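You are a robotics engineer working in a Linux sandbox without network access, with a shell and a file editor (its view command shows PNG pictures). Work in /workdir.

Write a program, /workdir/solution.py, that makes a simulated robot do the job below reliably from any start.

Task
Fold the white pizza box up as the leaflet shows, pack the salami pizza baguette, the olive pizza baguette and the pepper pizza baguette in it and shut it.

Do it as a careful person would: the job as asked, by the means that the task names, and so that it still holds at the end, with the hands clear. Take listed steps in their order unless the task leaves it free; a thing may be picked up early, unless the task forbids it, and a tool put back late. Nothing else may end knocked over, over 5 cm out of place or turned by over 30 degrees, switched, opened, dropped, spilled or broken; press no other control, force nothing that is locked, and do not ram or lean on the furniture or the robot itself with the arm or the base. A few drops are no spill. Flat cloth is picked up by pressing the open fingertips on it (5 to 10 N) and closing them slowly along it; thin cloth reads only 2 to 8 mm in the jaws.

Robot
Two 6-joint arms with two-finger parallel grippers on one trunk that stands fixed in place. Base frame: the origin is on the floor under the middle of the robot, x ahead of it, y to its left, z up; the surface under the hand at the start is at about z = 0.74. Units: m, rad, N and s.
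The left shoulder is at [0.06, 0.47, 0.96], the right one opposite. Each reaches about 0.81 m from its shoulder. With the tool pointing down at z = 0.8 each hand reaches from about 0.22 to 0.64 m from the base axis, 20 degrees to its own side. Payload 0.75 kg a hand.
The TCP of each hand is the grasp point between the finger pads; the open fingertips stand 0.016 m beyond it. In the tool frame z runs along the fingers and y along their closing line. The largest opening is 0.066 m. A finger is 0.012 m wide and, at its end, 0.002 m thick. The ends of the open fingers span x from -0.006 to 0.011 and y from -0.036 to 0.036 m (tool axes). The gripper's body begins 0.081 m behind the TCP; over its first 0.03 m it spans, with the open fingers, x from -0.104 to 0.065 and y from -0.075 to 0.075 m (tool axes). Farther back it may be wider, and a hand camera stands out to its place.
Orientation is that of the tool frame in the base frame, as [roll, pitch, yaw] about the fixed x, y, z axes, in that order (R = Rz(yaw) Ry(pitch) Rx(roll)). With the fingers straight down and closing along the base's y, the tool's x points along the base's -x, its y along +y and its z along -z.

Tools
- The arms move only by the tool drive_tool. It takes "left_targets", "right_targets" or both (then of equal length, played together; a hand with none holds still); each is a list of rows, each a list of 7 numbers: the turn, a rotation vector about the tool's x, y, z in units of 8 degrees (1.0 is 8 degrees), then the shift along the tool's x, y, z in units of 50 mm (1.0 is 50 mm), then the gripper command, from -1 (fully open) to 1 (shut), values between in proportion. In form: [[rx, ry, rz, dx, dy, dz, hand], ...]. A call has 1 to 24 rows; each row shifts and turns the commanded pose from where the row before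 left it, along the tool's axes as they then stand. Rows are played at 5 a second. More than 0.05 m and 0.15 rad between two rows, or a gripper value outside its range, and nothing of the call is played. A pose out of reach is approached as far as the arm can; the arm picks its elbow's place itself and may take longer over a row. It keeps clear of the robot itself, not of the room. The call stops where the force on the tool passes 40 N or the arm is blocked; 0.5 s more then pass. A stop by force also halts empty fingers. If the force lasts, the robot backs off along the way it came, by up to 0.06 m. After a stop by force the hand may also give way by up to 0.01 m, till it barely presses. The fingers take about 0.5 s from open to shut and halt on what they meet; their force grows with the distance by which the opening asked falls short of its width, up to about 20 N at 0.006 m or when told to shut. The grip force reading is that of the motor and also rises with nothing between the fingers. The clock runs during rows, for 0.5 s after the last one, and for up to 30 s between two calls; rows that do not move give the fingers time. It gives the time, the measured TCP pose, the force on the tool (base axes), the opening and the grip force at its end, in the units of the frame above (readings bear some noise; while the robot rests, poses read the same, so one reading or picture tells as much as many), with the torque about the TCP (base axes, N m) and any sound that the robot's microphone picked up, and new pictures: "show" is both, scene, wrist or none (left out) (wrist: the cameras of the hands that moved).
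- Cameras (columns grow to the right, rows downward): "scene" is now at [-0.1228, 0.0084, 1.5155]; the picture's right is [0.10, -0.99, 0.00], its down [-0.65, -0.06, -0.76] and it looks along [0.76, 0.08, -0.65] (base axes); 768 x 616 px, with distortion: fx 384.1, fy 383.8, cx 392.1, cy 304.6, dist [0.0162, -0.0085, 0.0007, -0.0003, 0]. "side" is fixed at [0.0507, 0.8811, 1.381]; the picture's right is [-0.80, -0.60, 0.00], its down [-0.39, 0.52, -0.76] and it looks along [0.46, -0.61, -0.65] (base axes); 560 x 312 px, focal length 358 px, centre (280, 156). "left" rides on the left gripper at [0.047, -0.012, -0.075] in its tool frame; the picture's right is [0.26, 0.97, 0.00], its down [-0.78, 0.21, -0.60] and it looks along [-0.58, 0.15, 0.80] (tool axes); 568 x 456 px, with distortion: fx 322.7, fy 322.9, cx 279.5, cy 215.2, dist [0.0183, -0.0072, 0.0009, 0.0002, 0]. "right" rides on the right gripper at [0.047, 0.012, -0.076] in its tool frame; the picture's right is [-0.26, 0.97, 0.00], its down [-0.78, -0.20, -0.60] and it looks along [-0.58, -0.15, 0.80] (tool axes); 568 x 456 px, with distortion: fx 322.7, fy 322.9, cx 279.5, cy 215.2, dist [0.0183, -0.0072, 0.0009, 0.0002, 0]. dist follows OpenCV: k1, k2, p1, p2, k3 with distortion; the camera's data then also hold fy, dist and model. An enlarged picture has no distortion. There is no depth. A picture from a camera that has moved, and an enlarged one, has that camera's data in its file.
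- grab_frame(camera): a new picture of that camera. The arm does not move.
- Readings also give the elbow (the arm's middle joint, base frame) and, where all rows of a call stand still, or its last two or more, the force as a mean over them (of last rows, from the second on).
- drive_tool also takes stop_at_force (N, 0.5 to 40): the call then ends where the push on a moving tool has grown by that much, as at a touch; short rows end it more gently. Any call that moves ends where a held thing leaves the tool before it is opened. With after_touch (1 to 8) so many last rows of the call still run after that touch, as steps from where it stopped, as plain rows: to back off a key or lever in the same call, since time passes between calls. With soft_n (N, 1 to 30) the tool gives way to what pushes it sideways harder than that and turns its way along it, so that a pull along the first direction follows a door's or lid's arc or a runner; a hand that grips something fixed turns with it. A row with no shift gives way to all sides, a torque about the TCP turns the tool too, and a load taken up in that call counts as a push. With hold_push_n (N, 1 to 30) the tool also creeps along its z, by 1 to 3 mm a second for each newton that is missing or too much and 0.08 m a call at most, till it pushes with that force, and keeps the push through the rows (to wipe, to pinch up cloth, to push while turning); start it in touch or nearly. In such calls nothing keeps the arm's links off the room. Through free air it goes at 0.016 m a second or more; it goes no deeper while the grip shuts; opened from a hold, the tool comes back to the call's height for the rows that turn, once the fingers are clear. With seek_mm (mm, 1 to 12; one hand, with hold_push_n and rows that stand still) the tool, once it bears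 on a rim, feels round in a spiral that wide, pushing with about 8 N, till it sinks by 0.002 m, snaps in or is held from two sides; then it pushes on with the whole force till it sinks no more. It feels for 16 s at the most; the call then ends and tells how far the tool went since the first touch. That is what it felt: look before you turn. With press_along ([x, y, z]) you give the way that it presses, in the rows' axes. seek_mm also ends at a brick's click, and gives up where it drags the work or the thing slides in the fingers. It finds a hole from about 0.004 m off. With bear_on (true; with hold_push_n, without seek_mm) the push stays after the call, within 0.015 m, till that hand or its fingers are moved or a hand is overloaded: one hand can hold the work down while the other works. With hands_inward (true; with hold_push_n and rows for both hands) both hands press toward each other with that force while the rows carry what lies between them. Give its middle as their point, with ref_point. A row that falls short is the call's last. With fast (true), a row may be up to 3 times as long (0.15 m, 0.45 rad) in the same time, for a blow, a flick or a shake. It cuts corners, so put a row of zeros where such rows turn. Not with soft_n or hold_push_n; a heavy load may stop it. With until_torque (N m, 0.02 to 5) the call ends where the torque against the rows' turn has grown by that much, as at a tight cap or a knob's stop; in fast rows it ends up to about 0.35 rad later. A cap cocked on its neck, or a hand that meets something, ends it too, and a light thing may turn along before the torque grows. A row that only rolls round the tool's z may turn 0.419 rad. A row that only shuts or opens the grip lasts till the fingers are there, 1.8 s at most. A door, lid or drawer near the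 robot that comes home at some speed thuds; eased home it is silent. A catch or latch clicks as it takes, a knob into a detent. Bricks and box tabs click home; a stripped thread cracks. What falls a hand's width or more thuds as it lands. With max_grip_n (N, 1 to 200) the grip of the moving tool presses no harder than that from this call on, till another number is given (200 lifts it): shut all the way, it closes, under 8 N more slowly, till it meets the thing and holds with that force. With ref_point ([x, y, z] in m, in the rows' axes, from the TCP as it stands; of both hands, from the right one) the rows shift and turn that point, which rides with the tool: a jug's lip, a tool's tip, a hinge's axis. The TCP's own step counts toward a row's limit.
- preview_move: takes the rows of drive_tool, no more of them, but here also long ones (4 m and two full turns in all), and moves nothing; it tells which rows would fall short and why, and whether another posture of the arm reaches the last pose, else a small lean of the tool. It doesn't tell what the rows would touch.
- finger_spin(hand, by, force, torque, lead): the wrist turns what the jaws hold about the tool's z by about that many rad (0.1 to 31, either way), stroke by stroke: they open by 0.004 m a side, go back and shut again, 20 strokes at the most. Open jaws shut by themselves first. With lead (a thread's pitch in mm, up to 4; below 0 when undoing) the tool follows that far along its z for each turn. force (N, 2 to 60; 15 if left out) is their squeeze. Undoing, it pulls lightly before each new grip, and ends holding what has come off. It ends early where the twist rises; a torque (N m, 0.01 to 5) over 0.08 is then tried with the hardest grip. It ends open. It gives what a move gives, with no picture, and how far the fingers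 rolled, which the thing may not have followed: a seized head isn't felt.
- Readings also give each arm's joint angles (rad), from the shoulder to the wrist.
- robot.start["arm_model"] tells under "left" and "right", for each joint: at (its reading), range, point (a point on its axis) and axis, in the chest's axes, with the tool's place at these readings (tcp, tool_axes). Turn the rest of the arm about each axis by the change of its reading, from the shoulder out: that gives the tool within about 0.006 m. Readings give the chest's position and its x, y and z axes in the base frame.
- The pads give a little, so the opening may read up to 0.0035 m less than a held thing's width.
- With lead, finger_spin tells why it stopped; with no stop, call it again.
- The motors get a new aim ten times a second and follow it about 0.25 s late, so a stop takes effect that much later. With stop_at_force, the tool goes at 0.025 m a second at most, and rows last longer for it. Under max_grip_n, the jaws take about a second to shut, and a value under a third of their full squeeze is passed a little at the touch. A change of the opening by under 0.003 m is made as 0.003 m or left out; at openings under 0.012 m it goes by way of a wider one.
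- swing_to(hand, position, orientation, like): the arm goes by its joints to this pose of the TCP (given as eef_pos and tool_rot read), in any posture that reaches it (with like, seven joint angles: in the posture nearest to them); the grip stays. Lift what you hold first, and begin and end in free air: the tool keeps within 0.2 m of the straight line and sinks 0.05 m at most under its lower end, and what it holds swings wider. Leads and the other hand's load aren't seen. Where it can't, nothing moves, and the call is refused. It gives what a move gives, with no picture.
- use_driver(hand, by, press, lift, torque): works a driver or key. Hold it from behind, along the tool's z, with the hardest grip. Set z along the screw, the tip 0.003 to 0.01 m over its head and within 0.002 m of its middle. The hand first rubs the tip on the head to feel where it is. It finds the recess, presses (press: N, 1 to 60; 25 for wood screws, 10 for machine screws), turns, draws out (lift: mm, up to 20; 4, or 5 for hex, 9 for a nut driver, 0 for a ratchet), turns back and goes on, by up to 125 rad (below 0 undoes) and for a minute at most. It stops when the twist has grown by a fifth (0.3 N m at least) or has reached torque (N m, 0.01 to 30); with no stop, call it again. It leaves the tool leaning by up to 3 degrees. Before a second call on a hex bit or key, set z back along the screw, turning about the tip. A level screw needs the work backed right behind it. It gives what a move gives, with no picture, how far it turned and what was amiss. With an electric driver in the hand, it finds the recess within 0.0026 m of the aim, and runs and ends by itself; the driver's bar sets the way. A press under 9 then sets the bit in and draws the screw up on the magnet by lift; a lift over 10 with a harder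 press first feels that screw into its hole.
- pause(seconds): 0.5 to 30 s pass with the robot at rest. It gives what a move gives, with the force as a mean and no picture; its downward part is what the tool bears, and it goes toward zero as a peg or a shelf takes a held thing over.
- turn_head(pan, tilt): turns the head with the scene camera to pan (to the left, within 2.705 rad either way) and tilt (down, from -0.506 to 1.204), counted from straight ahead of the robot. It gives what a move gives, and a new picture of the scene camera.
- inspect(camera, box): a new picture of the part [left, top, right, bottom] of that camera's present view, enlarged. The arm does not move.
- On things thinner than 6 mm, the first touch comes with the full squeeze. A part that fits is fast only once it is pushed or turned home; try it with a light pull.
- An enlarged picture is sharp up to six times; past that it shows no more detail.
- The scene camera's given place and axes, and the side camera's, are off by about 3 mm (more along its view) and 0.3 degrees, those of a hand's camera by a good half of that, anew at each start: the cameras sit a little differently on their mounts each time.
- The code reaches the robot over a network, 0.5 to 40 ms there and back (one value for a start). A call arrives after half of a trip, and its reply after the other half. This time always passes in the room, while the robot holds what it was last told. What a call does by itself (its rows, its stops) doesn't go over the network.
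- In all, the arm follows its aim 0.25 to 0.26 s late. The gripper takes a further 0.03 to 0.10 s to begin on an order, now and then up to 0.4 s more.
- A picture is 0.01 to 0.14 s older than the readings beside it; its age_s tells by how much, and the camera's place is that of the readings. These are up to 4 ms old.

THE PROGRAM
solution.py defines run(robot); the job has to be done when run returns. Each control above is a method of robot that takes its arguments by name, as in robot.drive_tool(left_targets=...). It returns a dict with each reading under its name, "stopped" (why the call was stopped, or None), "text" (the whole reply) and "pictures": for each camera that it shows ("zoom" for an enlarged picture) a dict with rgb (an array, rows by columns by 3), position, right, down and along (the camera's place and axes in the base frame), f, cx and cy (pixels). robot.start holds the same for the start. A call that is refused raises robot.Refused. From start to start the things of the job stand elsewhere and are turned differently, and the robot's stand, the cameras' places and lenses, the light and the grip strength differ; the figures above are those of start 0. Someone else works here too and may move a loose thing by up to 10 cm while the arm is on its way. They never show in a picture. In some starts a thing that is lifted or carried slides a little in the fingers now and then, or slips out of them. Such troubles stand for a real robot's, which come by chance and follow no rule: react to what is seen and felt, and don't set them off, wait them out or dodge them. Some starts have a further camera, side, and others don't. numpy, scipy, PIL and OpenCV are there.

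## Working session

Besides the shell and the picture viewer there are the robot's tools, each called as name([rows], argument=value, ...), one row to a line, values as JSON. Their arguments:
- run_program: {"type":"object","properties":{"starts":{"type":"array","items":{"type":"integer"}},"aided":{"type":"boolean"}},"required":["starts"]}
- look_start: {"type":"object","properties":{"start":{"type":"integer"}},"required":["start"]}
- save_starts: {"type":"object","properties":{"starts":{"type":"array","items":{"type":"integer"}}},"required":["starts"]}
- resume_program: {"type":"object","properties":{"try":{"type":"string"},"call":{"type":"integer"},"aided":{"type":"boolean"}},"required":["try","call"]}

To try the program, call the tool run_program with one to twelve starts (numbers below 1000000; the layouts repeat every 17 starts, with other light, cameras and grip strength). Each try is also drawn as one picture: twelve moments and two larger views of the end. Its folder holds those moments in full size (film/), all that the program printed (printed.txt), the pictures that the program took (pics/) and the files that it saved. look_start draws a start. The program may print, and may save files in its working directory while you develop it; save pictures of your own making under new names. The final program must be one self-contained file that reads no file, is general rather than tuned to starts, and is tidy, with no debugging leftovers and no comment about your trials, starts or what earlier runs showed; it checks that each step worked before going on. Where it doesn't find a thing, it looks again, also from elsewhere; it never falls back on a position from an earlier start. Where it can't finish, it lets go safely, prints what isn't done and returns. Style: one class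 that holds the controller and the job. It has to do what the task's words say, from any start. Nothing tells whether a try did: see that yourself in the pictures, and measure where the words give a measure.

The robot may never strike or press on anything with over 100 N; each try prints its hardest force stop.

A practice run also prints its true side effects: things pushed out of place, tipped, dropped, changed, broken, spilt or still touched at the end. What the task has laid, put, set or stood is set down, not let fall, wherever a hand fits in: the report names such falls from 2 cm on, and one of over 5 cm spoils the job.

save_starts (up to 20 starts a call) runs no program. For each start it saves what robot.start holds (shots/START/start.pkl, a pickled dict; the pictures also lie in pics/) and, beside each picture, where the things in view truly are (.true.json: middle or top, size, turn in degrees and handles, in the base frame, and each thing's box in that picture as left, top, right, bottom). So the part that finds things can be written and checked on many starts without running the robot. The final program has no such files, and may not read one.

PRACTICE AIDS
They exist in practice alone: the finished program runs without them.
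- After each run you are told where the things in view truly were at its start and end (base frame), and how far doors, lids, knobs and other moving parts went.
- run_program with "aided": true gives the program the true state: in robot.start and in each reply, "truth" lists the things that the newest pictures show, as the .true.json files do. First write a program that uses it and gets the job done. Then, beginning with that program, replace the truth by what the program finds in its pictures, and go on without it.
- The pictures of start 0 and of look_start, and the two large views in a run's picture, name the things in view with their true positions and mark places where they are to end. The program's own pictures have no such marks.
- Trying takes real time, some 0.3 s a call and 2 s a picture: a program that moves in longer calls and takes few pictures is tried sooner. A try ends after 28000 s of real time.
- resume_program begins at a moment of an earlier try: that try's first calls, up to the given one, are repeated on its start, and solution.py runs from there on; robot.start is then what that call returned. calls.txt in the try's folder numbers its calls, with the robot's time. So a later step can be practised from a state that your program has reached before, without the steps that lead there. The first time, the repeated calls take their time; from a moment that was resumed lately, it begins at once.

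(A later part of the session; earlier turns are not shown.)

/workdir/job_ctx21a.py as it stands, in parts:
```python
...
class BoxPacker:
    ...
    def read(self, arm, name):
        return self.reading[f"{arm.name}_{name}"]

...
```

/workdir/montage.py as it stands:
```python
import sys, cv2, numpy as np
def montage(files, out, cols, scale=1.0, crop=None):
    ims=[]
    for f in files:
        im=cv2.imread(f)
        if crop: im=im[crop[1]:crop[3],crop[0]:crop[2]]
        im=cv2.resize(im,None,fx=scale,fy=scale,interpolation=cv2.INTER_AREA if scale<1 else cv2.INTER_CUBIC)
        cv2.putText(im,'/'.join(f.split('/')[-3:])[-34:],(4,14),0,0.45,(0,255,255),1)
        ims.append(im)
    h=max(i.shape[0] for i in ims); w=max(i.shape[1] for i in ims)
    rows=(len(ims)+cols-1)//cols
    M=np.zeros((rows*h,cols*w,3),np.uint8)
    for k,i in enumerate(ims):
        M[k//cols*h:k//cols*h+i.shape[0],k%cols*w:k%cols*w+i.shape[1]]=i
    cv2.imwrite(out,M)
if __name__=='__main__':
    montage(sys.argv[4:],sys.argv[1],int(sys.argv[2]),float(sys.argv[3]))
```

```bash
cd /workdir; sed -n 1,215p src/d_fold.py
```

```text
    # ---- Holding and bending card ----

    def on_panel(self, panel, spot, angles=None):
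        """Where a spot (x, y, z) of the flat drawing is at these hinge angles, and the panel's turn."""
        turn, shift = panel_frames({**self.angles(), **(angles or {})})[panel]
        return shift + turn @ spot, turn

    def grip_on(self, panel, spot, way, angles=None, flipped=True):
        """The pose that pinches a panel. Spot and the fingers' heading are those of the flat drawing."""
        point, turn = self.on_panel(panel, vec(*spot, 0), angles)
        return point, turn @ Rz(way) @ LEVEL @ Rz(180 * flipped), 0.0

    def take(self, arm, pose, opening=0.034):
        self.approach(arm, (*pose[:2], opening))
        self.pinch(arm)

    def crease(self, arm, pose, start, peak, rest, seconds):
        """Bend a pinched panel far past its place, let the crease set, and ease it back."""
        self.follow(arm, [pose(angle) for angle in steps(start, peak, 4)])
        self.wait(seconds)
        self.check_pinch(arm)
        self.follow(arm, [pose(angle) for angle in steps(peak, rest, 4)])

    def stands_at(self, place, slack):
        return np.hypot(*(self.state[BOX[:2]] - place)) < slack and abs(self.state[BOX[3]]) < 5 * slack

    def folding_place(self, least=0.402, inset=0.08):
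        """A place at the table's edge that both arms reach, with room for the flat blank."""
        return max(least, self.edge + inset), np.clip(0.2, self.free[0] + 0.23, self.free[1] - 0.41)

    def nearer_place(self, least):
        """The folding place, drawn toward the robot if it lies far from the left shoulder."""
        return self.folding_place(np.clip(least + self.folding_place()[1] - 0.1, least, 0.402))

    # ---- Leaflet, step 2: the side walls ----

    def wall_spot(self):
        """Where along a side wall the left hand works, so that its wrist stays well bent."""
        return np.clip(0.25 - self.state[BOX[1]], -0.075, 0.06)

    def way_to_edge(self):
        """How far the blank has to slide for its near wall to overhang the table's edge."""
        x, y = self.folding_place(0.426, 0.133)
        return vec(x - 0.1065 - self.to_room((-0.1065, self.wall_spot(), 0))[0], y - self.state[BOX[1]], 0)

    def drag_blank(self):
        arm, point = self.left, vec(-0.02, 0.085, 0.011)
        self.approach(arm, (point, self.facing(arm, point, 0), 0.06))
        way = self.way_to_edge()
        self.drag(arm, way, 8)
        self.state[BOX[:3]] += way
        self.clear_view(arm, {})

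    def tip_blank(self):
        """The left hand pins the far wall down while the right one tips the blank up about it."""
        self.restore_blank(self.folding_place())
        wall, hinge = self.angle("near side") + 3, vec(0.1065, 0, CARD / 2)

        def pose(rise):
            for way in range(52, 53 + int(rise / 2)):
                angles = {"near side": wall - 0.7 * rise}
                point, tool, _ = self.grip_on("near side", (-0.1245, -0.128), way, angles)
                point, tool = hinge + Ry(rise) @ (point - hinge), Ry(rise) @ tool
                if self.reaches(self.right, point, tool):
                    break
            return point, tool, 0.0

        self.take(self.right, pose(0), 0.04)
        self.approach(self.left, (vec(0.118, 0.04, 0.011), DOWN, 0.0))
        self.press_down(self.left, 12, bear_on=True)
        self.follow(self.right, [pose(rise) for rise in np.r_[steps(0, 52, 2.5), steps(52, 27, 2.5)]])
        self.regain(self.left)
        self.shift(self.left, (0.02, 0, 0.06))
        self.follow(self.right, [pose(rise) for rise in steps(27, 0, 2.5)])
        self.let_go(self.right)
        self.park(self.right)
        self.clear_view(self.left, {"far side": 16, "near side": 82})

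    def at_foot(self, side, y, lean, width, opening, lift=0.0):
        """One fingertip on the bottom at a wall's foot, the other one this far beyond it."""
        sense = SIDES[side]
        tool = Ry(-sense * lean) @ JAWS_X
        return (*by_finger(-sense, vec(sense * 0.1, y, 0.008 + lift), tool, width)[:2], opening)

    def raise_side(self, side):
        """With one finger pressed on the bottom, the other draws a wall's edge in.

        A low wall is wedged in the jaws and rolled up with the hand; it springs back by half.
        A steeper one stands up between them and can be creased.
        """
        arm, wall = self.left, f"{side} side"
        if side == "far":
            self.restore_blank(self.folding_place())
            self.attempt("lift the far wall off the table", lambda: self.angle(wall) > 9, self.tip_blank)
        elif self.angle(wall) < LOW_WALL or self.way_to_edge()[0] > 0.01:
            self.attempt("bring the blank to the table's edge",
                         lambda: (np.abs(self.way_to_edge()) < (0.007, 0.02, 1)).all(), self.drag_blank)
        y, low = self.wall_spot(), self.angle(wall) < LOW_WALL
        lean, force, grip = (ROLL[side][0], 6, 8) if low else (0, 10, 200)
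        span = 0.004 + WALL * cosd(self.angle(wall) - lean) if low else 0.015
        pose = partial(self.at_foot, side, y, lean)
        self.approach(arm, pose(0.06, 0.06), pose(0.06, 0.06, 0.065))
        self.press_down(arm, force)
        squeeze = [pose(max(opening, span), opening) for opening in steps(0.06, max(span - 0.008, 0.013), 0.004)]
        self.follow(arm, squeeze + squeeze[-1:] * 2, hold_push_n=force, max_grip_n=grip, may_stop=True)
        if self.width(arm) > 0.022:
            self.roll_wall(side, y, lean)
        else:
            self.crease_wall(side, y)

    def roll_wall(self, side, y, first):
        arm, wall, last = self.left, f"{side} side", ROLL[side][1]
        pose, width = partial(self.at_foot, side, y), self.width(arm)
        self.follow(arm, [pose(lean, width, arm.opening) for lean in steps(first, last, 2.4)],
                    hold_push_n=6, may_stop=True)
        self.set_jaws(arm, [arm.opening] * 10, hold_push_n=6, bear_on=True, may_stop=True)
        self.wait(20)
        self.follow(arm, [pose(last - 17, width, OPEN, 0.01)], max_grip_n=200)
        self.regain(arm)
        self.follow(arm, [pose(0, width, OPEN, 0.06)])
        self.clear_view(arm, {wall: 0.58 * (self.angle(wall) + last - first)})

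    def crease_wall(self, side, y):
        """Bend a wall till it stays up, then take it nearer its edge so that the hand clears the bottom."""
        arm, wall, sense = self.left, f"{side} side", SIDES[side]

        def bent(angle, out=0.134):
            pose = self.grip_on(wall, (sense * out, y), 90 + 90 * sense, {wall: angle}, sense > 0)
            return moved(pose, (0, 0, 0.002))

        self.regain(arm)
        self.follow(arm, [bent(90, 0.113)] * 4, may_stop=True)
        self.check_pinch(arm)
        self.crease(arm, partial(bent, out=0.113), 90, 130, 80, 10)
        self.set_jaws(arm, [0.024] * 3)
        self.follow(arm, [(*bent(80)[:2], 0.024)], stride=0.007)
        self.pinch(arm)
        if not self.stands_at(self.folding_place(), 0.01):
            self.carry(self.folding_place(), [arm], [bent(80)])
        self.crease(arm, bent, 80, 144, 86, 40)
        self.check_pinch(arm)
        self.let_go(arm)
        self.expect({wall: 83}, felt=True)
        self.clear_view(arm, {})

    # ---- Step 3: the ears ----

    def near_wall_grip(self, angle):
        y = -0.05 if self.front_is_locked() else 0.035
        return self.grip_on("near side", (-0.132, y), -20, {"near side": angle})

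    def fetch_box(self, place):
        pose = self.near_wall_grip(self.angle("near side") + 1)
        self.take(self.left, pose, 0.028)
        self.carry(place, [self.left], [pose])
        self.let_go(self.left)
        self.clear_view(self.left, {})

    def restore_blank(self, place):
        """Bring the half-folded blank to where it is worked on, unless it is about there."""
        if not self.stands_at(place, 0.025):
            self.fetch_box(place)

    def fold_back_ear(self, side):
        ear, wall, sense = f"{side} back ear", f"{side} side", SIDES[side]

        def pose(angle):
            return self.grip_on(ear, (sense * 0.1335, 0.149), 90 + 90 * sense, {ear: angle, wall: 85})

        self.take(self.left, pose(self.angle(ear)), 0.03)
        self.crease(self.left, pose, self.angle(ear), 150, 84, 20)
        self.let_go(self.left, 0.024)
        self.clear_view(self.left, {ear: 82, wall: 84})

    def fold_front_ear(self, side):
        """Sweep an ear in with the shut fingers, as the wrist can't turn that far here.
        A hand that leans far is rolled, so that its body passes beside the wall."""
        arm, ear, sense = self.left, f"{side} front ear", SIDES[side]
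        start, peak, roll = self.angle(ear), 133, 0

        def pose(angle, lift=0.0, off=0.009):
            point = self.on_panel(ear, vec(sense * 0.156, -0.1433, -off), {ear: angle})[0]
            point[2] = 0.05 + lift
            farthest = point + 0.02 * unit(point - self.to_box(SHOULDER[arm.name]))
            tool = self.leaning(arm, farthest, Rx(-27) @ JAWS_X_FLIPPED @ Rz(roll))
            return point + 0.02 * tool[:, 2], tool, 0.0

        if pose(start, 0, 0.018)[1][2, 2] > -cosd(32):
            peak, roll = 141, -40
        self.approach(arm, pose(start, 0, 0.018), pose(start, 0.05, 0.018))
        self.follow(arm, [pose(angle) for angle in steps(start, peak, 9)])
        self.wait(20)
        self.follow(arm, [pose(angle) for angle in steps(peak, 60, 10)] + [pose(60, 0.05)])
        self.clear_view(arm, {ear: 88, f"{side} side": 84})

    def open_ears(self):
        return [(side, end) for end in ("back", "front") for side in SIDES
                if self.angle(f"{side} {end} ear") < 72]

    def fold_ears(self):
        self.restore_blank(self.nearer_place(0.387))
        point = vec(0, -0.19, 0.011)
        pose = point, self.facing(self.right, point, 36), 0.04
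        self.approach(self.right, pose, moved(pose, (0, 0, 0.06)))
        self.press_down(self.right, 8, bear_on=True)
        for side, end in self.open_ears():
            (self.fold_back_ear if end == "back" else self.fold_front_ear)(side)
        self.lift_off(self.right)
        self.clear_view(self.right, {})

    # ---- Steps 4 to 6: the front wall ----

    def front_fold(self):
        return self.angle("wall top") + self.angle("inner wall")
```

```bash
cd /workdir; sed -n 88,243p runs/094_start317/calls.txt | cut -c1-110 | awk '{printf "%s | ", $0} NR%5==0{print ""}'; echo; grep -v "s drive_tool$\|s inspect$\|s pause$\|s grab_frame$\|s swing_to$" runs/094_start{308,310,317,318,315}/calls.txt | cut -c1-250
```

```text
88 240.7 s drive_tool | 89 240.7 s inspect | 90 241.6 s swing_to | 91 247.1 s drive_tool | 92 251.1 s drive_tool | 
93 251.1 s inspect | 94 251.3 s grab_frame | 95 253.2 s drive_tool | 96 254.7 s drive_tool | 97 255.4 s drive_tool | 
98 256.1 s drive_tool | 99 256.8 s drive_tool | 100 258.6 s drive_tool | 101 263.3 s drive_tool | 102 263.3 s inspect | 
103 263.6 s grab_frame | 104 265.5 s drive_tool | 105 267.0 s drive_tool | 106 267.7 s drive_tool | 107 268.5 s drive_tool | 
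108 269.3 s drive_tool | 109 271.8 s drive_tool | 110 277.1 s drive_tool | 111 279.0 s drive_tool | 112 279.8 s swing_to | 
113 281.1 s drive_tool | 114 283.8 s drive_tool | 115 285.5 s drive_tool | 116 286.6 s drive_tool | 117 292.0 s drive_tool | 
118 295.5 s drive_tool | 119 300.4 s drive_tool | 120 300.4 s inspect | 121 306.1 s drive_tool | 122 306.1 s inspect | 
123 306.4 s grab_frame | 124 308.3 s drive_tool | 125 310.0 s drive_tool | 126 310.7 s drive_tool | 127 311.6 s drive_tool | 
128 312.4 s drive_tool | 129 313.1 s drive_tool | 130 315.6 s drive_tool | 131 327.1 s drive_tool | 132 332.5 s drive_tool | 
133 335.0 s drive_tool | 134 345.5 s pause | 135 356.1 s pause | 136 357.6 s drive_tool | 137 358.3 s swing_to | 
138 360.2 s drive_tool | 139 365.2 s drive_tool | 140 365.2 s inspect | 141 370.5 s drive_tool | 142 370.5 s inspect | 
143 370.8 s grab_frame | 144 372.6 s drive_tool | 145 374.3 s drive_tool | 146 375.1 s drive_tool | 147 377.6 s drive_tool | 
148 380.6 s drive_tool | 149 381.3 s drive_tool | 150 382.9 s swing_to | 151 384.2 s drive_tool | 152 386.9 s drive_tool | 
153 397.4 s pause | 154 398.7 s drive_tool | 155 400.5 s drive_tool | 156 405.9 s drive_tool | 157 406.7 s drive_tool | 
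158 407.7 s turn_head | 159 407.7 s inspect | 160 413.0 s inspect | 161 418.8 s drive_tool | 162 420.6 s drive_tool | 
163 420.6 s inspect | 164 420.8 s grab_frame | 165 422.7 s drive_tool | 166 424.2 s drive_tool | 167 425.1 s drive_tool | 
168 425.8 s drive_tool | 169 427.9 s drive_tool | 170 429.4 s drive_tool | 171 431.1 s drive_tool | 172 432.2 s drive_tool | 
173 437.6 s drive_tool | 174 438.7 s drive_tool | 175 438.7 s inspect | 176 444.4 s drive_tool | 177 444.4 s inspect | 
178 444.7 s grab_frame | 179 446.7 s drive_tool | 180 448.4 s drive_tool | 181 449.1 s drive_tool | 182 451.6 s drive_tool | 
183 453.6 s drive_tool | 184 458.5 s drive_tool | 185 461.0 s drive_tool | 186 471.5 s pause | 187 482.0 s pause | 
188 483.3 s drive_tool | 189 484.1 s swing_to | 190 486.0 s drive_tool | 191 490.9 s drive_tool | 192 490.9 s inspect | 
193 496.3 s drive_tool | 194 496.3 s inspect | 195 496.5 s grab_frame | 196 498.4 s drive_tool | 197 500.1 s drive_tool | 
198 500.9 s drive_tool | 199 503.4 s drive_tool | 200 505.3 s drive_tool | 201 510.3 s drive_tool | 202 512.8 s drive_tool | 
203 523.3 s pause | 204 533.8 s pause | 205 535.1 s drive_tool | 206 535.9 s swing_to | 207 537.8 s drive_tool | 
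208 542.8 s drive_tool | 209 542.8 s inspect | 210 548.1 s drive_tool | 211 548.1 s inspect | 212 548.4 s grab_frame | 
213 550.4 s drive_tool | 214 552.1 s drive_tool | 215 552.8 s drive_tool | 216 555.3 s drive_tool | 217 557.3 s drive_tool | 
218 562.2 s drive_tool | 219 564.7 s drive_tool | 220 575.2 s pause | 221 585.7 s pause | 222 587.0 s drive_tool | 
223 587.8 s swing_to | 224 589.8 s drive_tool | 225 594.7 s drive_tool | 226 594.8 s inspect | 227 600.1 s drive_tool | 
228 600.1 s inspect | 229 600.4 s grab_frame | 230 602.4 s drive_tool | 231 604.1 s drive_tool | 232 604.9 s drive_tool | 
233 607.4 s drive_tool | 234 609.3 s drive_tool | 235 614.7 s drive_tool | 236 617.2 s drive_tool | 237 627.7 s pause | 
238 638.2 s pause | 239 639.6 s drive_tool | 240 640.3 s swing_to | 241 642.2 s drive_tool | 242 647.2 s drive_tool | 
243 647.2 s inspect | 
runs/094_start308/calls.txt:5 12.5 s turn_head
runs/094_start310/calls.txt:5 12.4 s turn_head
runs/094_start317/calls.txt:6 13.6 s turn_head
runs/094_start317/calls.txt:158 407.7 s turn_head
runs/094_start318/calls.txt:6 11.8 s turn_head
runs/094_start318/calls.txt:169 428.5 s turn_head
runs/094_start315/calls.txt:6 12.6 s turn_head
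runs/094_start315/calls.txt:448 1270.9 s turn_head
runs/094_start315/calls.txt:488 1333.5 s turn_head
runs/094_start315/calls.txt:529 1396.2 s turn_head
```

```bash
cd /workdir; ls runs/094_start317/pics | grep png | sort -n | tail -32 | tr '\n' ' '; echo; ls runs/094_start318/pics | grep png | sort -n | tail -32 | tr '\n' ' '; grep -n "LOW_WALL\|^ROLL\|^WALL\|TRIES" src/a_head.py; grep -n "def by_finger" -A8 src/a_head.py; sed -n 120,271p runs/094_start318/calls.txt | sed 's/ s drive_tool/d/; s/ s / /' | awk '{printf "%s | ", $0} NR%10==0{print ""}'
```

```text
080_zoom.png 082_zoom.png 083_left.png 115_zoom.png 120_zoom.png 121_right.png 130_zoom.png 131_left.png 150_zoom.png 152_zoom.png 153_left.png 173_zoom.png 175_zoom.png 176_left.png 193_scene.png 194_zoom.png 195_zoom.png 198_zoom.png 199_left.png 211_zoom.png 213_zoom.png 214_left.png 230_zoom.png 232_zoom.png 233_left.png 249_zoom.png 251_zoom.png 252_left.png 267_zoom.png 269_zoom.png 270_left.png 286_zoom.png 
085_zoom.png 087_zoom.png 088_left.png 119_zoom.png 124_zoom.png 125_right.png 135_zoom.png 136_left.png 158_zoom.png 161_zoom.png 162_left.png 181_zoom.png 184_zoom.png 185_left.png 204_scene.png 205_zoom.png 206_zoom.png 209_zoom.png 210_left.png 222_zoom.png 225_zoom.png 226_left.png 246_zoom.png 249_zoom.png 250_left.png 270_zoom.png 273_zoom.png 274_left.png 291_zoom.png 294_zoom.png 295_left.png 314_zoom.png 195:LOW_WALL, ROLL = 28, {"far": (0, 52), "near": (-13, 44)}
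197:TRIES = 6
151:def by_finger(side, point, tool, opening, back=0.0):
152-    """The pose that puts one finger's inner face at a point, this far back from its end."""
153-    return point - tool @ vec(0, side * opening / 2, -back), tool, opening
154-
155-
156-def moved(pose, offset):
157-    return (pose[0] + offset, *pose[1:])
158-
159-
120 300.6d | 121 303.5d | 122 304.9d | 123 306.0d | 124 311.4d | 125 314.8d | 126 320.1d | 127 321.3d | 128 321.3 inspect | 129 327.2d | 
130 328.1d | 131 328.1 inspect | 132 328.4 grab_frame | 133 330.3d | 134 332.1d | 135 332.8d | 136 333.6d | 137 336.1d | 138 342.9d | 139 347.8d | 
140 350.4d | 141 360.9 pause | 142 371.5 pause | 143 372.8d | 144 373.6 swing_to | 145 375.8d | 146 381.1d | 147 382.1d | 148 382.1 inspect | 149 388.4d | 
150 389.5d | 151 389.5 inspect | 152 389.8 grab_frame | 153 391.8d | 154 393.6d | 155 394.3d | 156 395.1d | 157 395.8d | 158 396.6d | 159 399.1d | 
160 402.5d | 161 403.3 swing_to | 162 404.6d | 163 407.3d | 164 417.8 pause | 165 419.2d | 166 420.9d | 167 426.3d | 168 427.5d | 169 428.5 turn_head | 
170 428.6 inspect | 171 433.8 inspect | 172 439.6d | 173 442.3d | 174 442.4 inspect | 175 442.6 grab_frame | 176 444.6d | 177 446.2d | 178 446.9d | 179 447.7d | 
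180 449.2d | 181 451.2d | 182 452.5d | 183 453.7d | 184 459.1d | 185 461.2d | 186 461.3 inspect | 187 466.9d | 188 467.9d | 189 467.9 inspect | 
190 468.2 grab_frame | 191 470.1d | 192 471.9d | 193 472.8d | 194 473.6d | 195 474.3d | 196 475.1d | 197 477.6d | 198 479.9d | 199 485.0d | 
200 487.6d | 201 498.1 pause | 202 508.7 pause | 203 510.0d | 204 510.8 swing_to | 205 512.8d | 206 518.1d | 207 519.2d | 208 519.2 inspect | 209 525.1d | 
210 526.0d | 211 526.0 inspect | 212 526.3 grab_frame | 213 528.4d | 214 530.2d | 215 530.9d | 216 531.8d | 217 532.5d | 218 533.3d | 219 535.8d | 
220 537.6d | 221 542.5d | 222 545.1d | 223 555.6 pause | 224 566.2 pause | 225 567.5d | 226 568.3 swing_to | 227 570.3d | 228 575.6d | 229 576.6d | 
230 576.6 inspect | 231 582.4d | 232 583.9d | 233 583.9 inspect | 234 584.2 grab_frame | 235 586.2d | 236 587.9d | 237 588.7d | 238 591.2d | 239 593.0d | 
240 598.5d | 241 601.0d | 242 611.6 pause | 243 622.1 pause | 244 623.5d | 245 624.2 swing_to | 246 626.2d | 247 631.6d | 248 632.3d | 249 632.4 inspect | 
250 638.7d | 251 639.5d | 252 639.5 inspect | 253 639.8 grab_frame | 254 642.0d | 255 643.7d | 256 644.5d | 257 645.2d | 258 646.0d | 259 646.7d | 
260 649.3d | 261 651.0d | 262 656.0d | 263 658.5d | 264 669.1 pause | 265 679.6 pause | 266 681.0d | 267 681.8 swing_to | 268 683.7d | 269 689.1d | 
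270 689.8d | 271 689.9 inspect | 
```

```bash
cd /workdir; p=runs/094_start317/pics; q=runs/094_start318/pics; python3 montage.py m1.png 4 0.52 $p/173_zoom.png $p/175_zoom.png $p/195_zoom.png $p/198_zoom.png $p/199_left.png $p/211_zoom.png $p/214_left.png $p/286_zoom.png $q/181_zoom.png $q/184_zoom.png $q/206_zoom.png $q/209_zoom.png $q/210_left.png $q/222_zoom.png $q/226_left.png $q/314_zoom.png
```

```text
(no output)
```

View /workdir/m1.png

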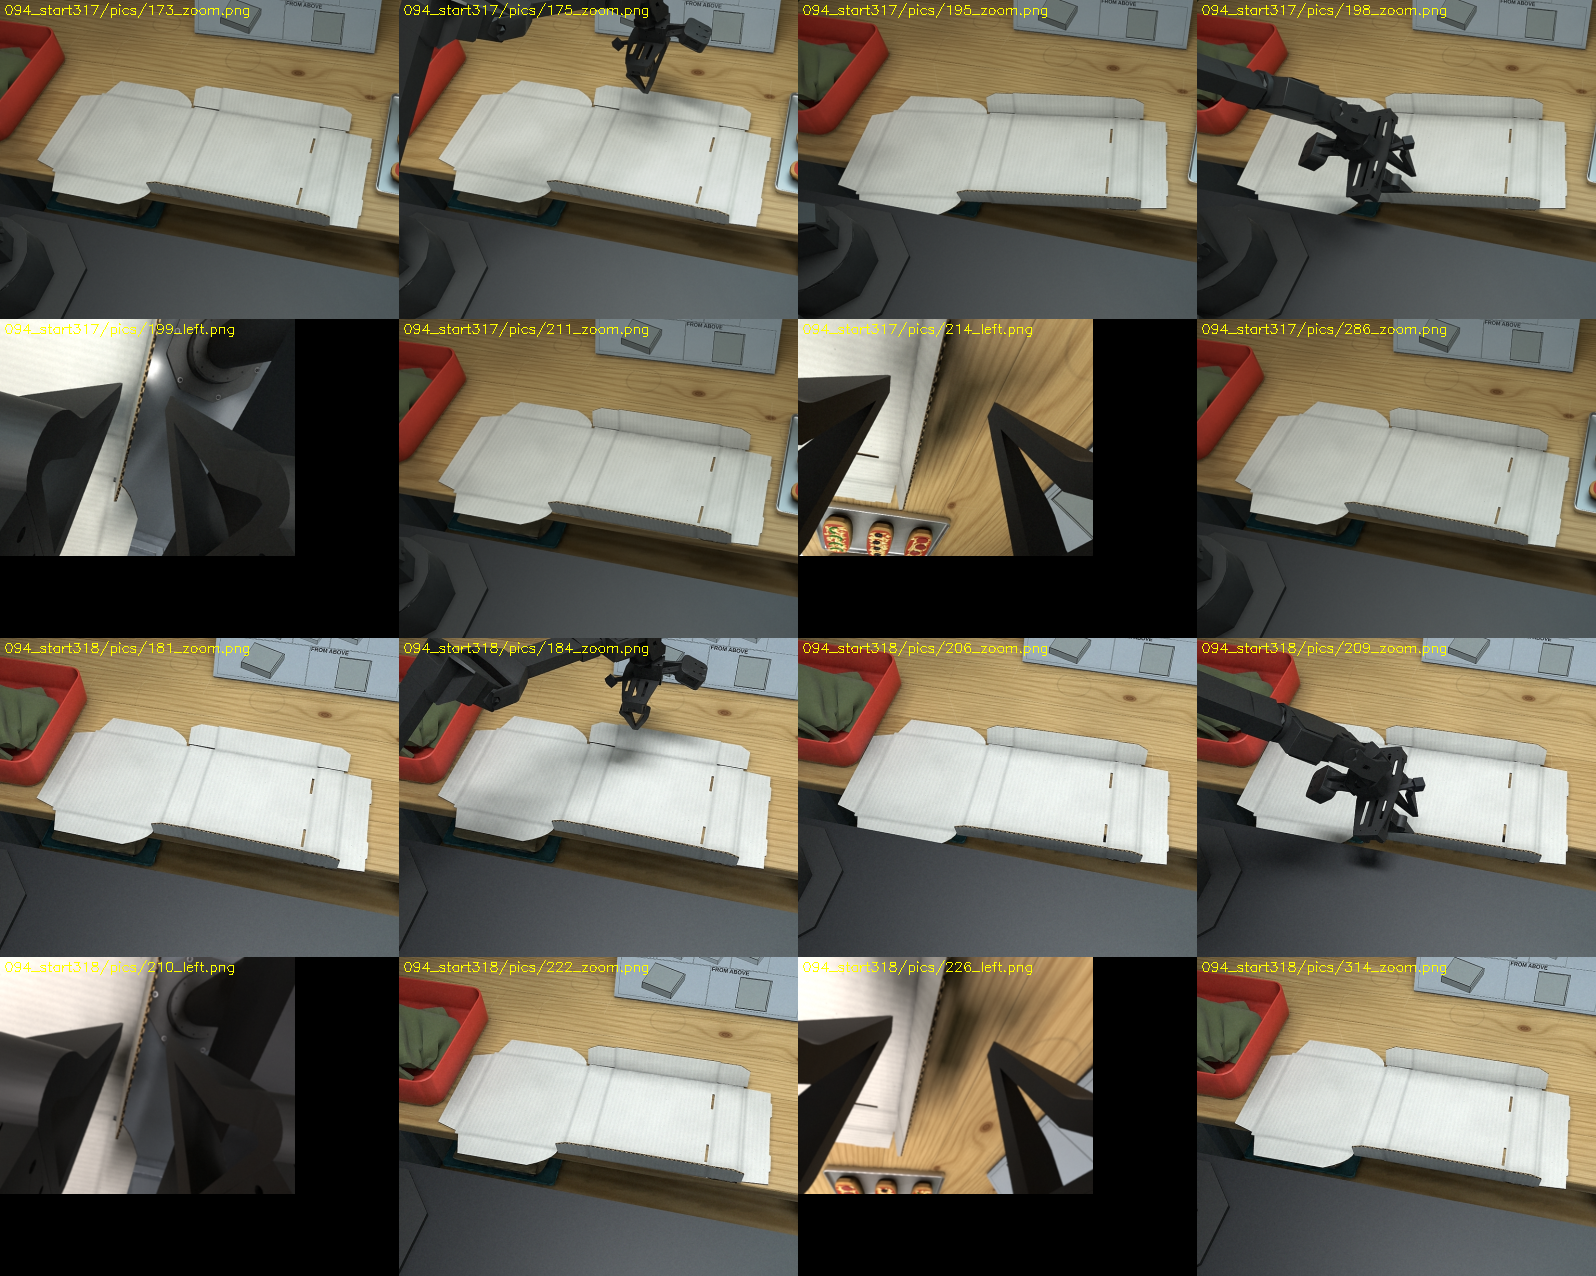

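```bash
cd /workdir; sed -n '32,43p;142,265p' src/c_see.py; python3 - <<'E'
import glob,re
for f in sorted(glob.glob('runs/0[789]*/log.txt')):
    L=open(f).read().split('\n');out=[];side=None
    for i,l in enumerate(L):
        if 'raise_side' in l: side=l.split()[-1][0]
        if re.search(r'\d\s+== 4',l): break
        if 'hold_push_n max_grip_n' in l: out.append(side+'sq'+re.search(r'w (\S+)',l)[1])
        if re.search(r'\d\s+crease ',l): out.append(side+'CR'+re.search(r'w (\S+?)/',L[i+1])[1] if ' w ' in L[i+1] else '?')
    if out: print(f[5:-8],' '.join(out))
E
```

```text
    def forget(self, indices, doubt):
        self.doubt[indices, :] = self.doubt[:, indices] = 0
        self.doubt[indices, indices] = np.square(doubt)

    def expect(self, angles, felt=False):
        """Note where hinges should stand now. The next look searches for them, unless it was felt."""
        for hinge, angle in angles.items():
            self.state[HINGE[hinge]] = self.resting[NAMES.index(hinge) - 1] = np.radians(angle)
        self.unseen = self.unseen - set(angles) if felt else self.unseen | set(angles)

    # ---- Seeing ----

    def likeliest(self, view, states, slack, costs=0):
        edges = (self.visible_edges(view, state) for state in states)
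        scores = [self.evidence(view, e.pixel, e.across, slack).sum() for e in edges]
        return states[np.argmax(np.array(scores) - costs)]

    def search_place(self, view, state, reach, swing, size):
        """Slide and turn the whole box over a grid and return the state that suits best."""
        edges = self.visible_edges(view, state)
        thin = max(1, int(size / 0.003))
        points, across = edges.point[::thin] - state[BOX[:3]], edges.across[::thin]
        grid = np.r_[-reach, steps(-reach, reach, size)]
        slides = np.array(list(product(grid, grid, [0])))
        slack = max(2, round(0.6 * size * view.picture["f"]))
        best = -np.inf
        for yaw in np.r_[-swing, steps(-swing, swing, 220 * size)]:
            moved = state[BOX[:3]] + slides[:, None] + points @ Rz(yaw).T
            pixels = project(view.picture, edges.camera, moved)
            scores = self.evidence(view, pixels, across @ Rz(-yaw)[:2, :2].T, slack).sum(1)
            if scores.max() > best:
                best, change = scores.max(), np.r_[slides[scores.argmax()], np.radians(yaw)]
        state = state.copy()
        state[BOX] += change
        return state

    def search_angles(self, view, state, expected):
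        """Swing each freshly moved hinge through its range, also with its child held level."""
        if self.unseen.issuperset(FRONT):
            curls = [list(front_angles(*curl).values()) for curl in product(range(30, 91, 6), range(60, 181, 30))]
            states = np.tile(state, (len(curls) + 1, 1))
            states[1:, [HINGE[hinge] for hinge in FRONT]] = np.radians(curls)
            state = self.likeliest(view, states, 3, 3 * np.abs(states - expected)[:, ANGLES].sum(1))
        hinges = [hinge for hinge in HINGE if hinge in self.unseen]
        pairs = [(PANELS[hinge][0], hinge) for hinge in hinges[::-1] if PANELS[hinge][0] in hinges]
        for hinge, child in [(hinge, None) for hinge in hinges] + pairs * 2:
            for first, second in [(hinge, child)] + [(child, None)] * bool(child):
                size = 1.5 if "lid" in carried_by(first) and not second else 4
                options = np.radians(np.arange(-3, 125, size))
                states = np.tile(state, (len(options), 1))
                states[:, HINGE[first]] = options
                if second:
                    states[:, HINGE[second]] += state[HINGE[first]] - options
                away = np.abs(states - expected)[:, ANGLES].sum(1)
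                state = self.likeliest(view, np.vstack([state, states]), 3,
                                       np.r_[np.abs(state - expected)[ANGLES].sum(), away] * 3)
        return state

    def refine(self, view, state, prior, radii):
        """Pull the edges onto the picture's. Returns the state, its doubt and the share that fits."""
        sure = np.linalg.inv(self.doubt)
        for radius in radii:
            edges = self.visible_edges(view, state)
            offsets = np.arange(-radius - 3, radius + 3.1, 0.5)
            pixels = edges.pixel[:, None] + edges.across[:, None] * offsets[:, None]
            level, free = sample(view.level, pixels), sample(view.hidden, pixels, 1) < 0.5
            drop = (level[:, 4:-8] - level[:, 8:-4]) * (sample(view.card, pixels[:, :-12]) > 0.5)
            drop *= free[:, :-12] & free[:, 12:]
            peak = (np.minimum(drop, 0.2 + 0.2 * drop) * (1 - 0.4 * (offsets[6:-6] / radius)**2)).argmax(1)
            light = np.exp(level)
            fall = np.maximum(light[:, :-1] - light[:, 1:], 0)**2
            fall *= np.abs(offsets[1:] - 0.25 - offsets[6 + peak, None]) < 2.5
            miss = fall @ (offsets[1:] - 0.25) / (fall.sum(1) + 1e-12)
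            found = drop[np.arange(len(peak)), peak] > 0.09
            weight = found / (1 + (miss / max(0.8, radius / 3))**2)**2
            jacobian = self.edge_jacobian(view, state, edges, edges.pixel, edges.across)
            total = sure + jacobian.T @ (jacobian * weight[:, None])
            state = state + np.linalg.solve(total, jacobian.T @ (weight * miss) - sure @ (state - prior))
        fits = (found & (np.abs(miss) < 1.5))[free.all(1)]
        return state, np.linalg.inv(total), fits.sum() / max(len(fits), 40)

    def edge_jacobian(self, view, state, edges, pixel, across):
        """How many pixels each edge point moves across its edge with each entry of the state."""
        place, axes, camera_twists = edges.camera
        seen = (edges.point - place) @ axes
        slope = np.c_[across, -(across * seen[:, :2]).sum(1) / seen[:, 2]]
        slope = slope @ axes.T * view.picture["f"] / seen[:, 2:]
        lever = np.c_[slope, np.cross(edges.point, slope)]
        jacobian = -lever @ camera_twists.T
        jacobian[:, BOX[:3]] = slope
        jacobian[:, BOX[3]] = np.cross(edges.point - state[BOX[:3]], slope)[:, 2]
        for number, (_, pivot, axis, _) in list(enumerate(PANELS.values()))[1:]:
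            axis = edges.turns[number] @ vec(*axis, 0)
            pivot = edges.turns[number] @ vec(*pivot, 0) + edges.shifts[number]
            moved = lever @ np.r_[np.cross(pivot, axis), axis]
            jacobian[:, ANGLES[number - 1]] = moved * CARRIES[edges.panel, number - 1]
        return jacobian

    def fit_box(self, view, reach, least):
        """Find the box and its hinges in a view of the scene camera. Returns whether it fits."""
        self.state[JITTER] = 0
        self.forget(JITTER, [0.0003] * 3 + [0.0002] * 3)
        self.forget(BOX[[0, 1, 3]], (0.02, 0.02, 0.1))
        if self.front_is_locked():
            self.expect({"near side": 90, "far side": 90}, felt=True)
        loose = {name for hinge in self.unseen for name in carried_by(hinge)}
        loose = np.array([hinge in loose for hinge in HINGE])
        self.forget(ANGLES, np.where(loose, 0.2, 0.05))
        state = self.state.copy()
        state[ANGLES] = np.where(loose, state[ANGLES], self.resting)
        if reach > 0.03:
            state = self.search_place(view, state, reach, 36, max(0.008, reach / 24))
        state = self.search_place(view, state, 0.021, 6, 0.003)
        starts = [state] + [self.search_angles(view, state, self.state)] * bool(self.unseen)
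        fits = [self.refine(view, start, start, (9, 6, 4, 3, 2, 2)) for start in starts]
        state, doubt, share = fits[-1] if fits[-1][2] > fits[0][2] + 0.015 else fits[0]
        least *= 0.7 if self.lid_slope() > 150 else 1
        if share > least:
            self.state, self.doubt, self.unseen = state, doubt, set()
            self.resting = np.where(loose | (doubt[ANGLES, ANGLES] < 0.02**2), state[ANGLES], self.resting)
        return share > least

    def fit_hand(self, view):
        """Learn an arm's errors from how its camera sees the box. Returns whether it fits."""
        self.state[JITTER] = 0
        self.forget(JITTER, np.radians([0.06, 0.08, 0.08, 0.25, 0.25, 0.25]))
        spread = np.linalg.cholesky(self.doubt + 1e-14 * np.eye(len(self.state)))
        state = self.state
        for count, scale, slack in ((300, 1, 14), (100, 0.4, 8)):
            guesses = state + scale * self.random.standard_normal((count, len(state))) @ spread.T
            state = self.likeliest(view, np.vstack([state, guesses]), slack)
        state, doubt, share = self.refine(view, state, self.state, (18, 12, 8, 5, 3, 2, 2))
        if share > 0.7:
            self.state, self.doubt = state, doubt
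        return share > 0.7

075_start62 nsq52.9/44 nsq11.9/13 nsq11.9/13 nCR2.4 nCR2.7 fsq50.0/43 fsq13.9/13 fCR2.5 fCR2.9
075_start63 nsq51.4/44 nsq12.9/13 nsq12.9/13 nCR2.2 nCR2.2 fsq53.6/43 fsq13.7/13 fCR2.2 fCR2.6
075_start64 nsq52.8/44 nsq13.2/13 nCR2.6 nCR2.6 fsq49.8/43 fsq14.2/13 fCR2.6 fCR3.0
075_start65 nsq52.8/44 nsq11.9/13 nsq11.9/13 nCR2.2 nCR2.3 fsq49.9/43 fsq12.0/13 fsq12.0/13 fCR4.7 fCR2.5
075_start66 nsq54.4/44 nsq12.0/13 nsq12.0/13 nCR5.0 nCR2.4 fsq49.6/43 fsq11.4/13 fsq11.4/13 fCR4.2 fCR2.8
075_start67 nsq53.1/44 nsq37.4/35 nsq13.6/13 nCR2.9 nCR2.9 fsq51.0/43 fsq14.8/13 fCR2.6 fCR2.9
075_start68 nsq53.2/44 nsq12.9/13 nsq12.9/13 nCR4.9 nCR2.4 fsq51.1/43 fsq13.6/13 fCR2.1 fCR2.4
075_start69 nsq52.3/44 nsq13.2/13 nCR5.0 nCR2.4 fsq50.9/43 fsq14.2/13 fCR2.2 fCR2.4 nsq12.5/13 nCR2.2 nCR2.4
075_start70 nsq52.9/44 nsq12.0/13 nsq12.0/13 nCR2.3 nCR2.3 fsq52.9/43 fsq11.5/13 fsq11.5/13 fCR4.8 fCR2.5
075_start71 nsq51.0/44 nsq49.9/43 nsq12.2/13 nsq12.2/13 nCR2.3 nCR2.3 fsq45.2/43 fsq13.0/13 fCR5.2 fCR2.6
075_start72 nsq53.8/44 nsq12.2/13 nsq12.2/13 nCR2.1 nCR2.3 fsq50.2/43 fsq12.2/13 fsq12.2/13 fCR4.8 fCR2.5
075_start73 nsq53.5/44 nsq13.8/13 nsq13.8/13 nCR2.5 nCR2.5 fsq51.0/43 fsq14.3/13 fCR2.5 fCR3.0
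077_start74 nsq53.6/44 nsq12.9/13 nsq12.9/13 nCR2.0 nCR2.4 fsq50.0/43 fsq13.9/13 fsq13.9/13 fCR2.2 fCR2.6
077_start75 nsq52.7/44 nsq12.1/13 nsq12.1/13 nCR5.0 nCR2.4 fsq44.3/43 fsq14.0/13 fCR2.2 fCR2.5 nsq11.9/13 nCR2.2 nCR2.3
077_start76 nsq53.5/44 nsq14.0/13 nsq14.0/13 nCR4.2 nCR2.8 fsq52.1/43 fsq13.4/13 fsq13.4/13 fCR2.5 fCR2.8
077_start77 nsq53.4/44 nsq28.8/13 nsq12.5/13 nCR2.2 nCR2.2 fsq47.0/43 fsq12.8/13 fsq12.8/13 fCR2.2 fCR2.6
077_start78 nsq51.7/44 nsq13.1/13 nsq13.1/13 nCR2.2 nCR2.3 fsq52.6/43 fsq13.9/13 fCR2.2 fCR2.5
077_start79 nsq51.8/44 nsq12.6/13 nCR5.3 nCR2.4 fsq50.0/43 fsq12.3/13 fsq12.3/13 fCR4.6 fCR2.4
077_start80 nsq54.0/44 nsq12.9/13 nsq12.9/13 nCR2.4 nCR2.4 fsq51.0/43 fsq13.5/13 fCR2.1 fCR2.7
077_start81 nsq53.4/44 nsq11.9/13 nsq11.9/13 nCR2.3 nCR2.6 fsq51.0/43 fsq14.2/13 fCR2.3 fCR2.9
077_start82 nsq53.6/44 nsq12.4/13 nsq12.4/13 nCR2.4 nCR2.4 fsq48.0/43 fsq12.4/13 fsq12.4/13 fCR5.2 fCR2.4
077_start83 nsq50.3/44 nsq12.3/13 nsq12.3/13 nCR4.6 nCR2.5 fsq51.9/43 fsq13.7/13 fsq13.7/13 fCR5.9 fCR2.9
077_start84 nsq51.9/44 nsq12.9/13 nsq12.9/13 nCR2.1 nCR2.4 fsq51.6/43 fsq13.2/13 fCR2.1 fCR2.4
077_start85 nsq51.3/44 nsq12.2/13 nCR2.2 nCR2.3 fsq52.3/43 fsq13.9/13 fsq13.9/13 fCR4.7 fCR2.3
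078_start100 nsq52.8/44 nsq12.6/13 nsq12.6/13 nCR2.3 nCR2.3 fsq50.6/43 fsq13.5/13 fCR2.3 fCR2.6
078_start86 nsq54.0/44 nsq13.5/13 nsq13.5/13 nCR2.3 nCR2.3 fsq48.6/42 fsq14.3/13 fCR2.3 fCR2.5
078_start87 nsq53.2/44 nsq12.4/13 nsq12.4/13 nCR2.2 nCR2.2 fsq51.4/43 fsq48.4/42 fsq13.2/13 fCR2.2 fCR2.5
078_start88 nsq52.2/44 nsq13.8/13 nCR2.5 nCR2.7 fsq52.2/43 fsq14.7/13 fCR2.5 fCR3.0
078_start89 nsq54.0/44 nsq12.0/13 nCR4.8 nCR2.5 fsq50.1/43 fsq14.0/13 fCR2.2 fCR2.8
078_start90 nsq56.5/44 nsq12.1/13 nsq12.1/13 nCR5.0 nCR2.3 fsq50.6/43 fsq51.5/41 fsq11.9/13 fsq11.9/13 fCR4.7 fCR2.7
078_start91 nsq53.1/44 nsq12.5/13 nsq12.5/13 nCR2.6 nCR2.6 fsq49.9/43 fsq14.7/13 fCR2.6 fCR3.2
078_start92 nsq52.2/44 nsq41.8/13 nsq12.8/13 nCR2.2 nCR2.4 fsq49.1/43 fsq13.6/13 fCR2.2 fCR2.6
078_start93 nsq53.9/44 nsq13.6/13 nsq13.6/13 nCR2.5 nCR2.5 fsq48.7/43 fsq14.6/13 fCR2.5 fCR2.8
078_start94 nsq53.0/44 nsq12.4/13 nsq12.4/13 nCR2.2 nCR2.2 fsq53.9/43 fsq12.4/13 fsq12.4/13 fCR5.3 fCR2.5
078_start95 nsq52.5/44 nsq5.3/13 nsq5.3/13 nCR2.6 nCR2.7 fsq49.0/43 fsq13.8/13 fCR2.6 fCR2.9
078_start96 nsq54.0/44 nsq13.3/13 nsq13.3/13 nCR2.5 nCR2.5 fsq52.6/43 fsq14.4/13 fCR2.2 fCR2.9
085_start123 nsq54.7/44 nsq12.6/13 nsq12.6/13 nCR4.8 nCR2.4 fsq48.6/43 fsq13.3/13 fsq13.3/13 fCR4.4 fCR2.7
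085_start154 nsq54.0/44 nsq12.3/13 nsq12.3/13 nCR4.5 nCR2.4 fsq51.3/43 fsq12.3/13 fsq12.3/13 fsq12.3/13 fCR5.4 fCR2.7
085_start155 nsq53.2/44 nsq12.9/13 nsq12.9/13 nCR4.6 nCR2.3 fsq44.5/43 fsq11.8/13 fsq11.8/13 fCR4.2 fCR2.7
085_start158 nsq53.7/44 nsq12.9/13 nsq12.9/13 nCR6.3 nCR2.4 fsq43.8/43 fsq14.1/13 fCR2.1 fCR2.7
085_start159 nsq52.3/44 nsq12.1/13 nsq12.1/13 nCR4.3 nCR2.3 fsq44.1/43 fsq42.1/41 fsq11.7/13 fCR3.9 fCR2.3
085_start161 nsq52.8/44 nsq14.1/13 nsq14.1/13 nCR2.1 nCR2.4 fsq51.3/43 fsq12.6/13 fsq12.6/13 fCR2.1 fCR2.4
085_start162 nsq52.2/44 nsq12.2/13 nsq12.2/13 nCR3.8 nCR2.3 fsq51.9/43 fsq11.9/13 fsq11.9/13 fCR4.6 fCR2.6
085_start163 nsq54.8/44 nsq12.5/13 nsq12.5/13 nCR2.2 nCR2.4 fsq53.9/43 fsq13.9/13 fCR2.2 fCR2.6
085_start164 nsq52.8/44 nsq12.9/13 nsq12.9/13 nCR6.6 nCR2.4 fsq51.1/43 fsq14.0/13 fCR2.1 fCR2.4
085_start166 nsq53.0/44 nsq12.4/13 nCR5.4 nCR2.4 fsq52.2/43 fsq14.8/13 fsq14.8/13 fCR2.2 fCR2.4
085_start167 nsq53.5/44 nsq12.5/13 nsq12.5/13 nCR5.3 nCR2.3 fsq53.8/43 fsq13.2/13 fCR2.3 fCR2.6
085_start500003 nsq52.1/44 nsq12.2/13 nsq12.2/13 nCR3.8 nCR2.4 fsq43.5/43 fsq13.2/13 fsq13.2/13 fCR4.3 fCR2.4
086_start170 nsq52.1/44 nsq14.0/13 nsq14.0/13 nCR2.8 nCR2.7 fsq44.4/43 fsq14.0/13 fCR2.4 fCR2.9
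086_start171 nsq52.8/44 nsq11.6/13 nsq11.6/13 nCR2.3 nCR2.3 fsq51.8/43 fsq14.2/13 fCR2.3 fCR2.6
086_start172 nsq53.5/44 nsq12.0/13 nsq12.0/13 nCR2.2 nCR2.2 fsq52.6/44 fsq10.6/13 fsq10.6/13 fsq10.6/13 fCR4.8 fCR2.5
086_start173 nsq52.2/44 nsq12.5/13 nsq12.5/13 nCR2.3 nCR2.3 fsq49.0/43 fsq12.7/13 fsq12.7/13 fCR2.3 fCR2.5
086_start174 nsq54.4/44 nsq12.6/13 nsq12.6/13 nCR2.2 nCR2.2 fsq54.8/43 fsq13.3/13 fsq13.3/13 fCR2.2 fCR2.6
086_start175 nsq54.1/44 nsq12.3/13 nCR2.2 nCR2.4 fsq49.2/43 fsq12.7/13 fsq12.7/13 fCR2.2 fCR2.5
086_start176 nsq51.1/44 nsq12.9/13 nsq12.9/13 nCR2.3 nCR2.3 fsq51.9/43 fsq14.0/13 fCR2.3 fCR2.7
086_start177 nsq52.2/44 nsq38.1/13 nsq12.5/13 nCR2.2 nCR2.5 fsq51.4/43 fsq11.9/13 fsq11.9/13 fCR2.4 fCR2.7
086_start178 nsq52.9/44 nsq12.2/13 nsq12.2/13 nCR2.2 nCR2.4 fsq51.3/43 fsq12.1/13 fsq12.1/13 fCR4.8 fCR2.6
086_start179 nsq52.8/44 nsq12.9/13 nsq12.9/13 nCR2.1 nCR2.1 fsq50.4/43 fsq12.6/13 fsq12.6/13 fCR2.1 fCR2.4
086_start180 nsq53.1/44 nsq13.0/13 nsq13.0/13 nCR2.2 nCR2.3 fsq49.0/43 fsq14.0/13 fCR2.2 fCR2.5
086_start181 nsq53.3/44 nsq11.4/13 nsq11.4/13 nCR2.3 nCR2.3 fsq47.8/43 fsq13.9/13 fCR2.2 fCR2.5
087_start170 nsq53.2/44 nsq14.5/13 nCR7.5 nsq12.5/13 nCR2.5 nCR2.7 fsq44.1/43 fsq14.5/13 fCR2.5 fCR2.9
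087_start172 nsq52.4/44 nsq12.9/13 nsq12.9/13 nCR2.2 nCR2.2 fsq50.7/43 fsq11.8/13 fsq11.8/13 fCR2.0 fCR2.5
087_start173 nsq50.9/44 nsq12.2/13 nsq12.2/13 nCR4.9 nCR2.3 fsq53.2/43 fsq12.2/13 fsq12.2/13 fCR4.6 fCR2.5
087_start174 nsq54.4/44 nsq13.3/13 nsq13.3/13 nCR2.6 nCR2.2 fsq51.4/43 fsq12.9/13 fsq12.9/13 fCR2.2 fCR2.6
087_start176 nsq52.6/44 nsq12.9/13 nsq12.9/13 nCR2.3 nCR2.3 fsq44.1/43 fsq12.1/13 fsq12.1/13 fCR5.1 fCR2.3
087_start177 nsq53.1/44 nsq14.1/13 nsq14.1/13 nCR2.8 nCR2.4 fsq45.6/43 fsq14.1/13 fCR2.2 fCR2.7
087_start178 nsq52.9/44 nsq12.1/13 nsq12.1/13 nCR2.2 nCR2.4 fsq51.0/43 fsq13.8/13 fCR2.0 fCR2.6
087_start179 nsq54.2/44 nsq40.6/37 nsq13.6/13 nCR2.1 nCR2.4 fsq52.2/43 fsq11.5/13 fsq11.5/13 fCR3.8 fCR2.4
090_start199 nsq52.2/44 nsq11.5/13 nsq11.5/13 nCR2.2 nCR2.2 fsq50.0/43 fsq11.8/13 fsq11.8/13 fCR2.2 fCR2.5
091_start199 nsq51.5/44 nsq12.0/13 nsq12.0/13 nCR2.2 nCR2.2 fsq50.0/43 fsq11.5/13 fsq11.5/13 fCR4.3 fCR2.5
091_start216 nsq51.4/44 nsq12.3/13 nsq12.3/13 nCR4.6 nCR2.4 fsq50.8/43 fsq13.6/13 fCR2.1 fCR2.4
091_start233 nsq52.2/44 nsq12.2/13 nsq12.2/13 nCR2.3 nCR2.3 fsq50.4/43 fsq14.0/13 fCR2.3 fCR2.5
091_start250 nsq52.0/44 nsq39.4/34 nsq13.3/13 nCR2.7 nCR2.7 fsq44.2/43 fsq13.9/13 fCR2.4 fCR2.7
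091_start267 nsq52.5/44 nsq12.9/13 nsq12.9/13 nCR6.7 nCR2.2 fsq53.6/43 fsq12.9/13 fsq12.9/13 fCR2.2 fCR2.2
```

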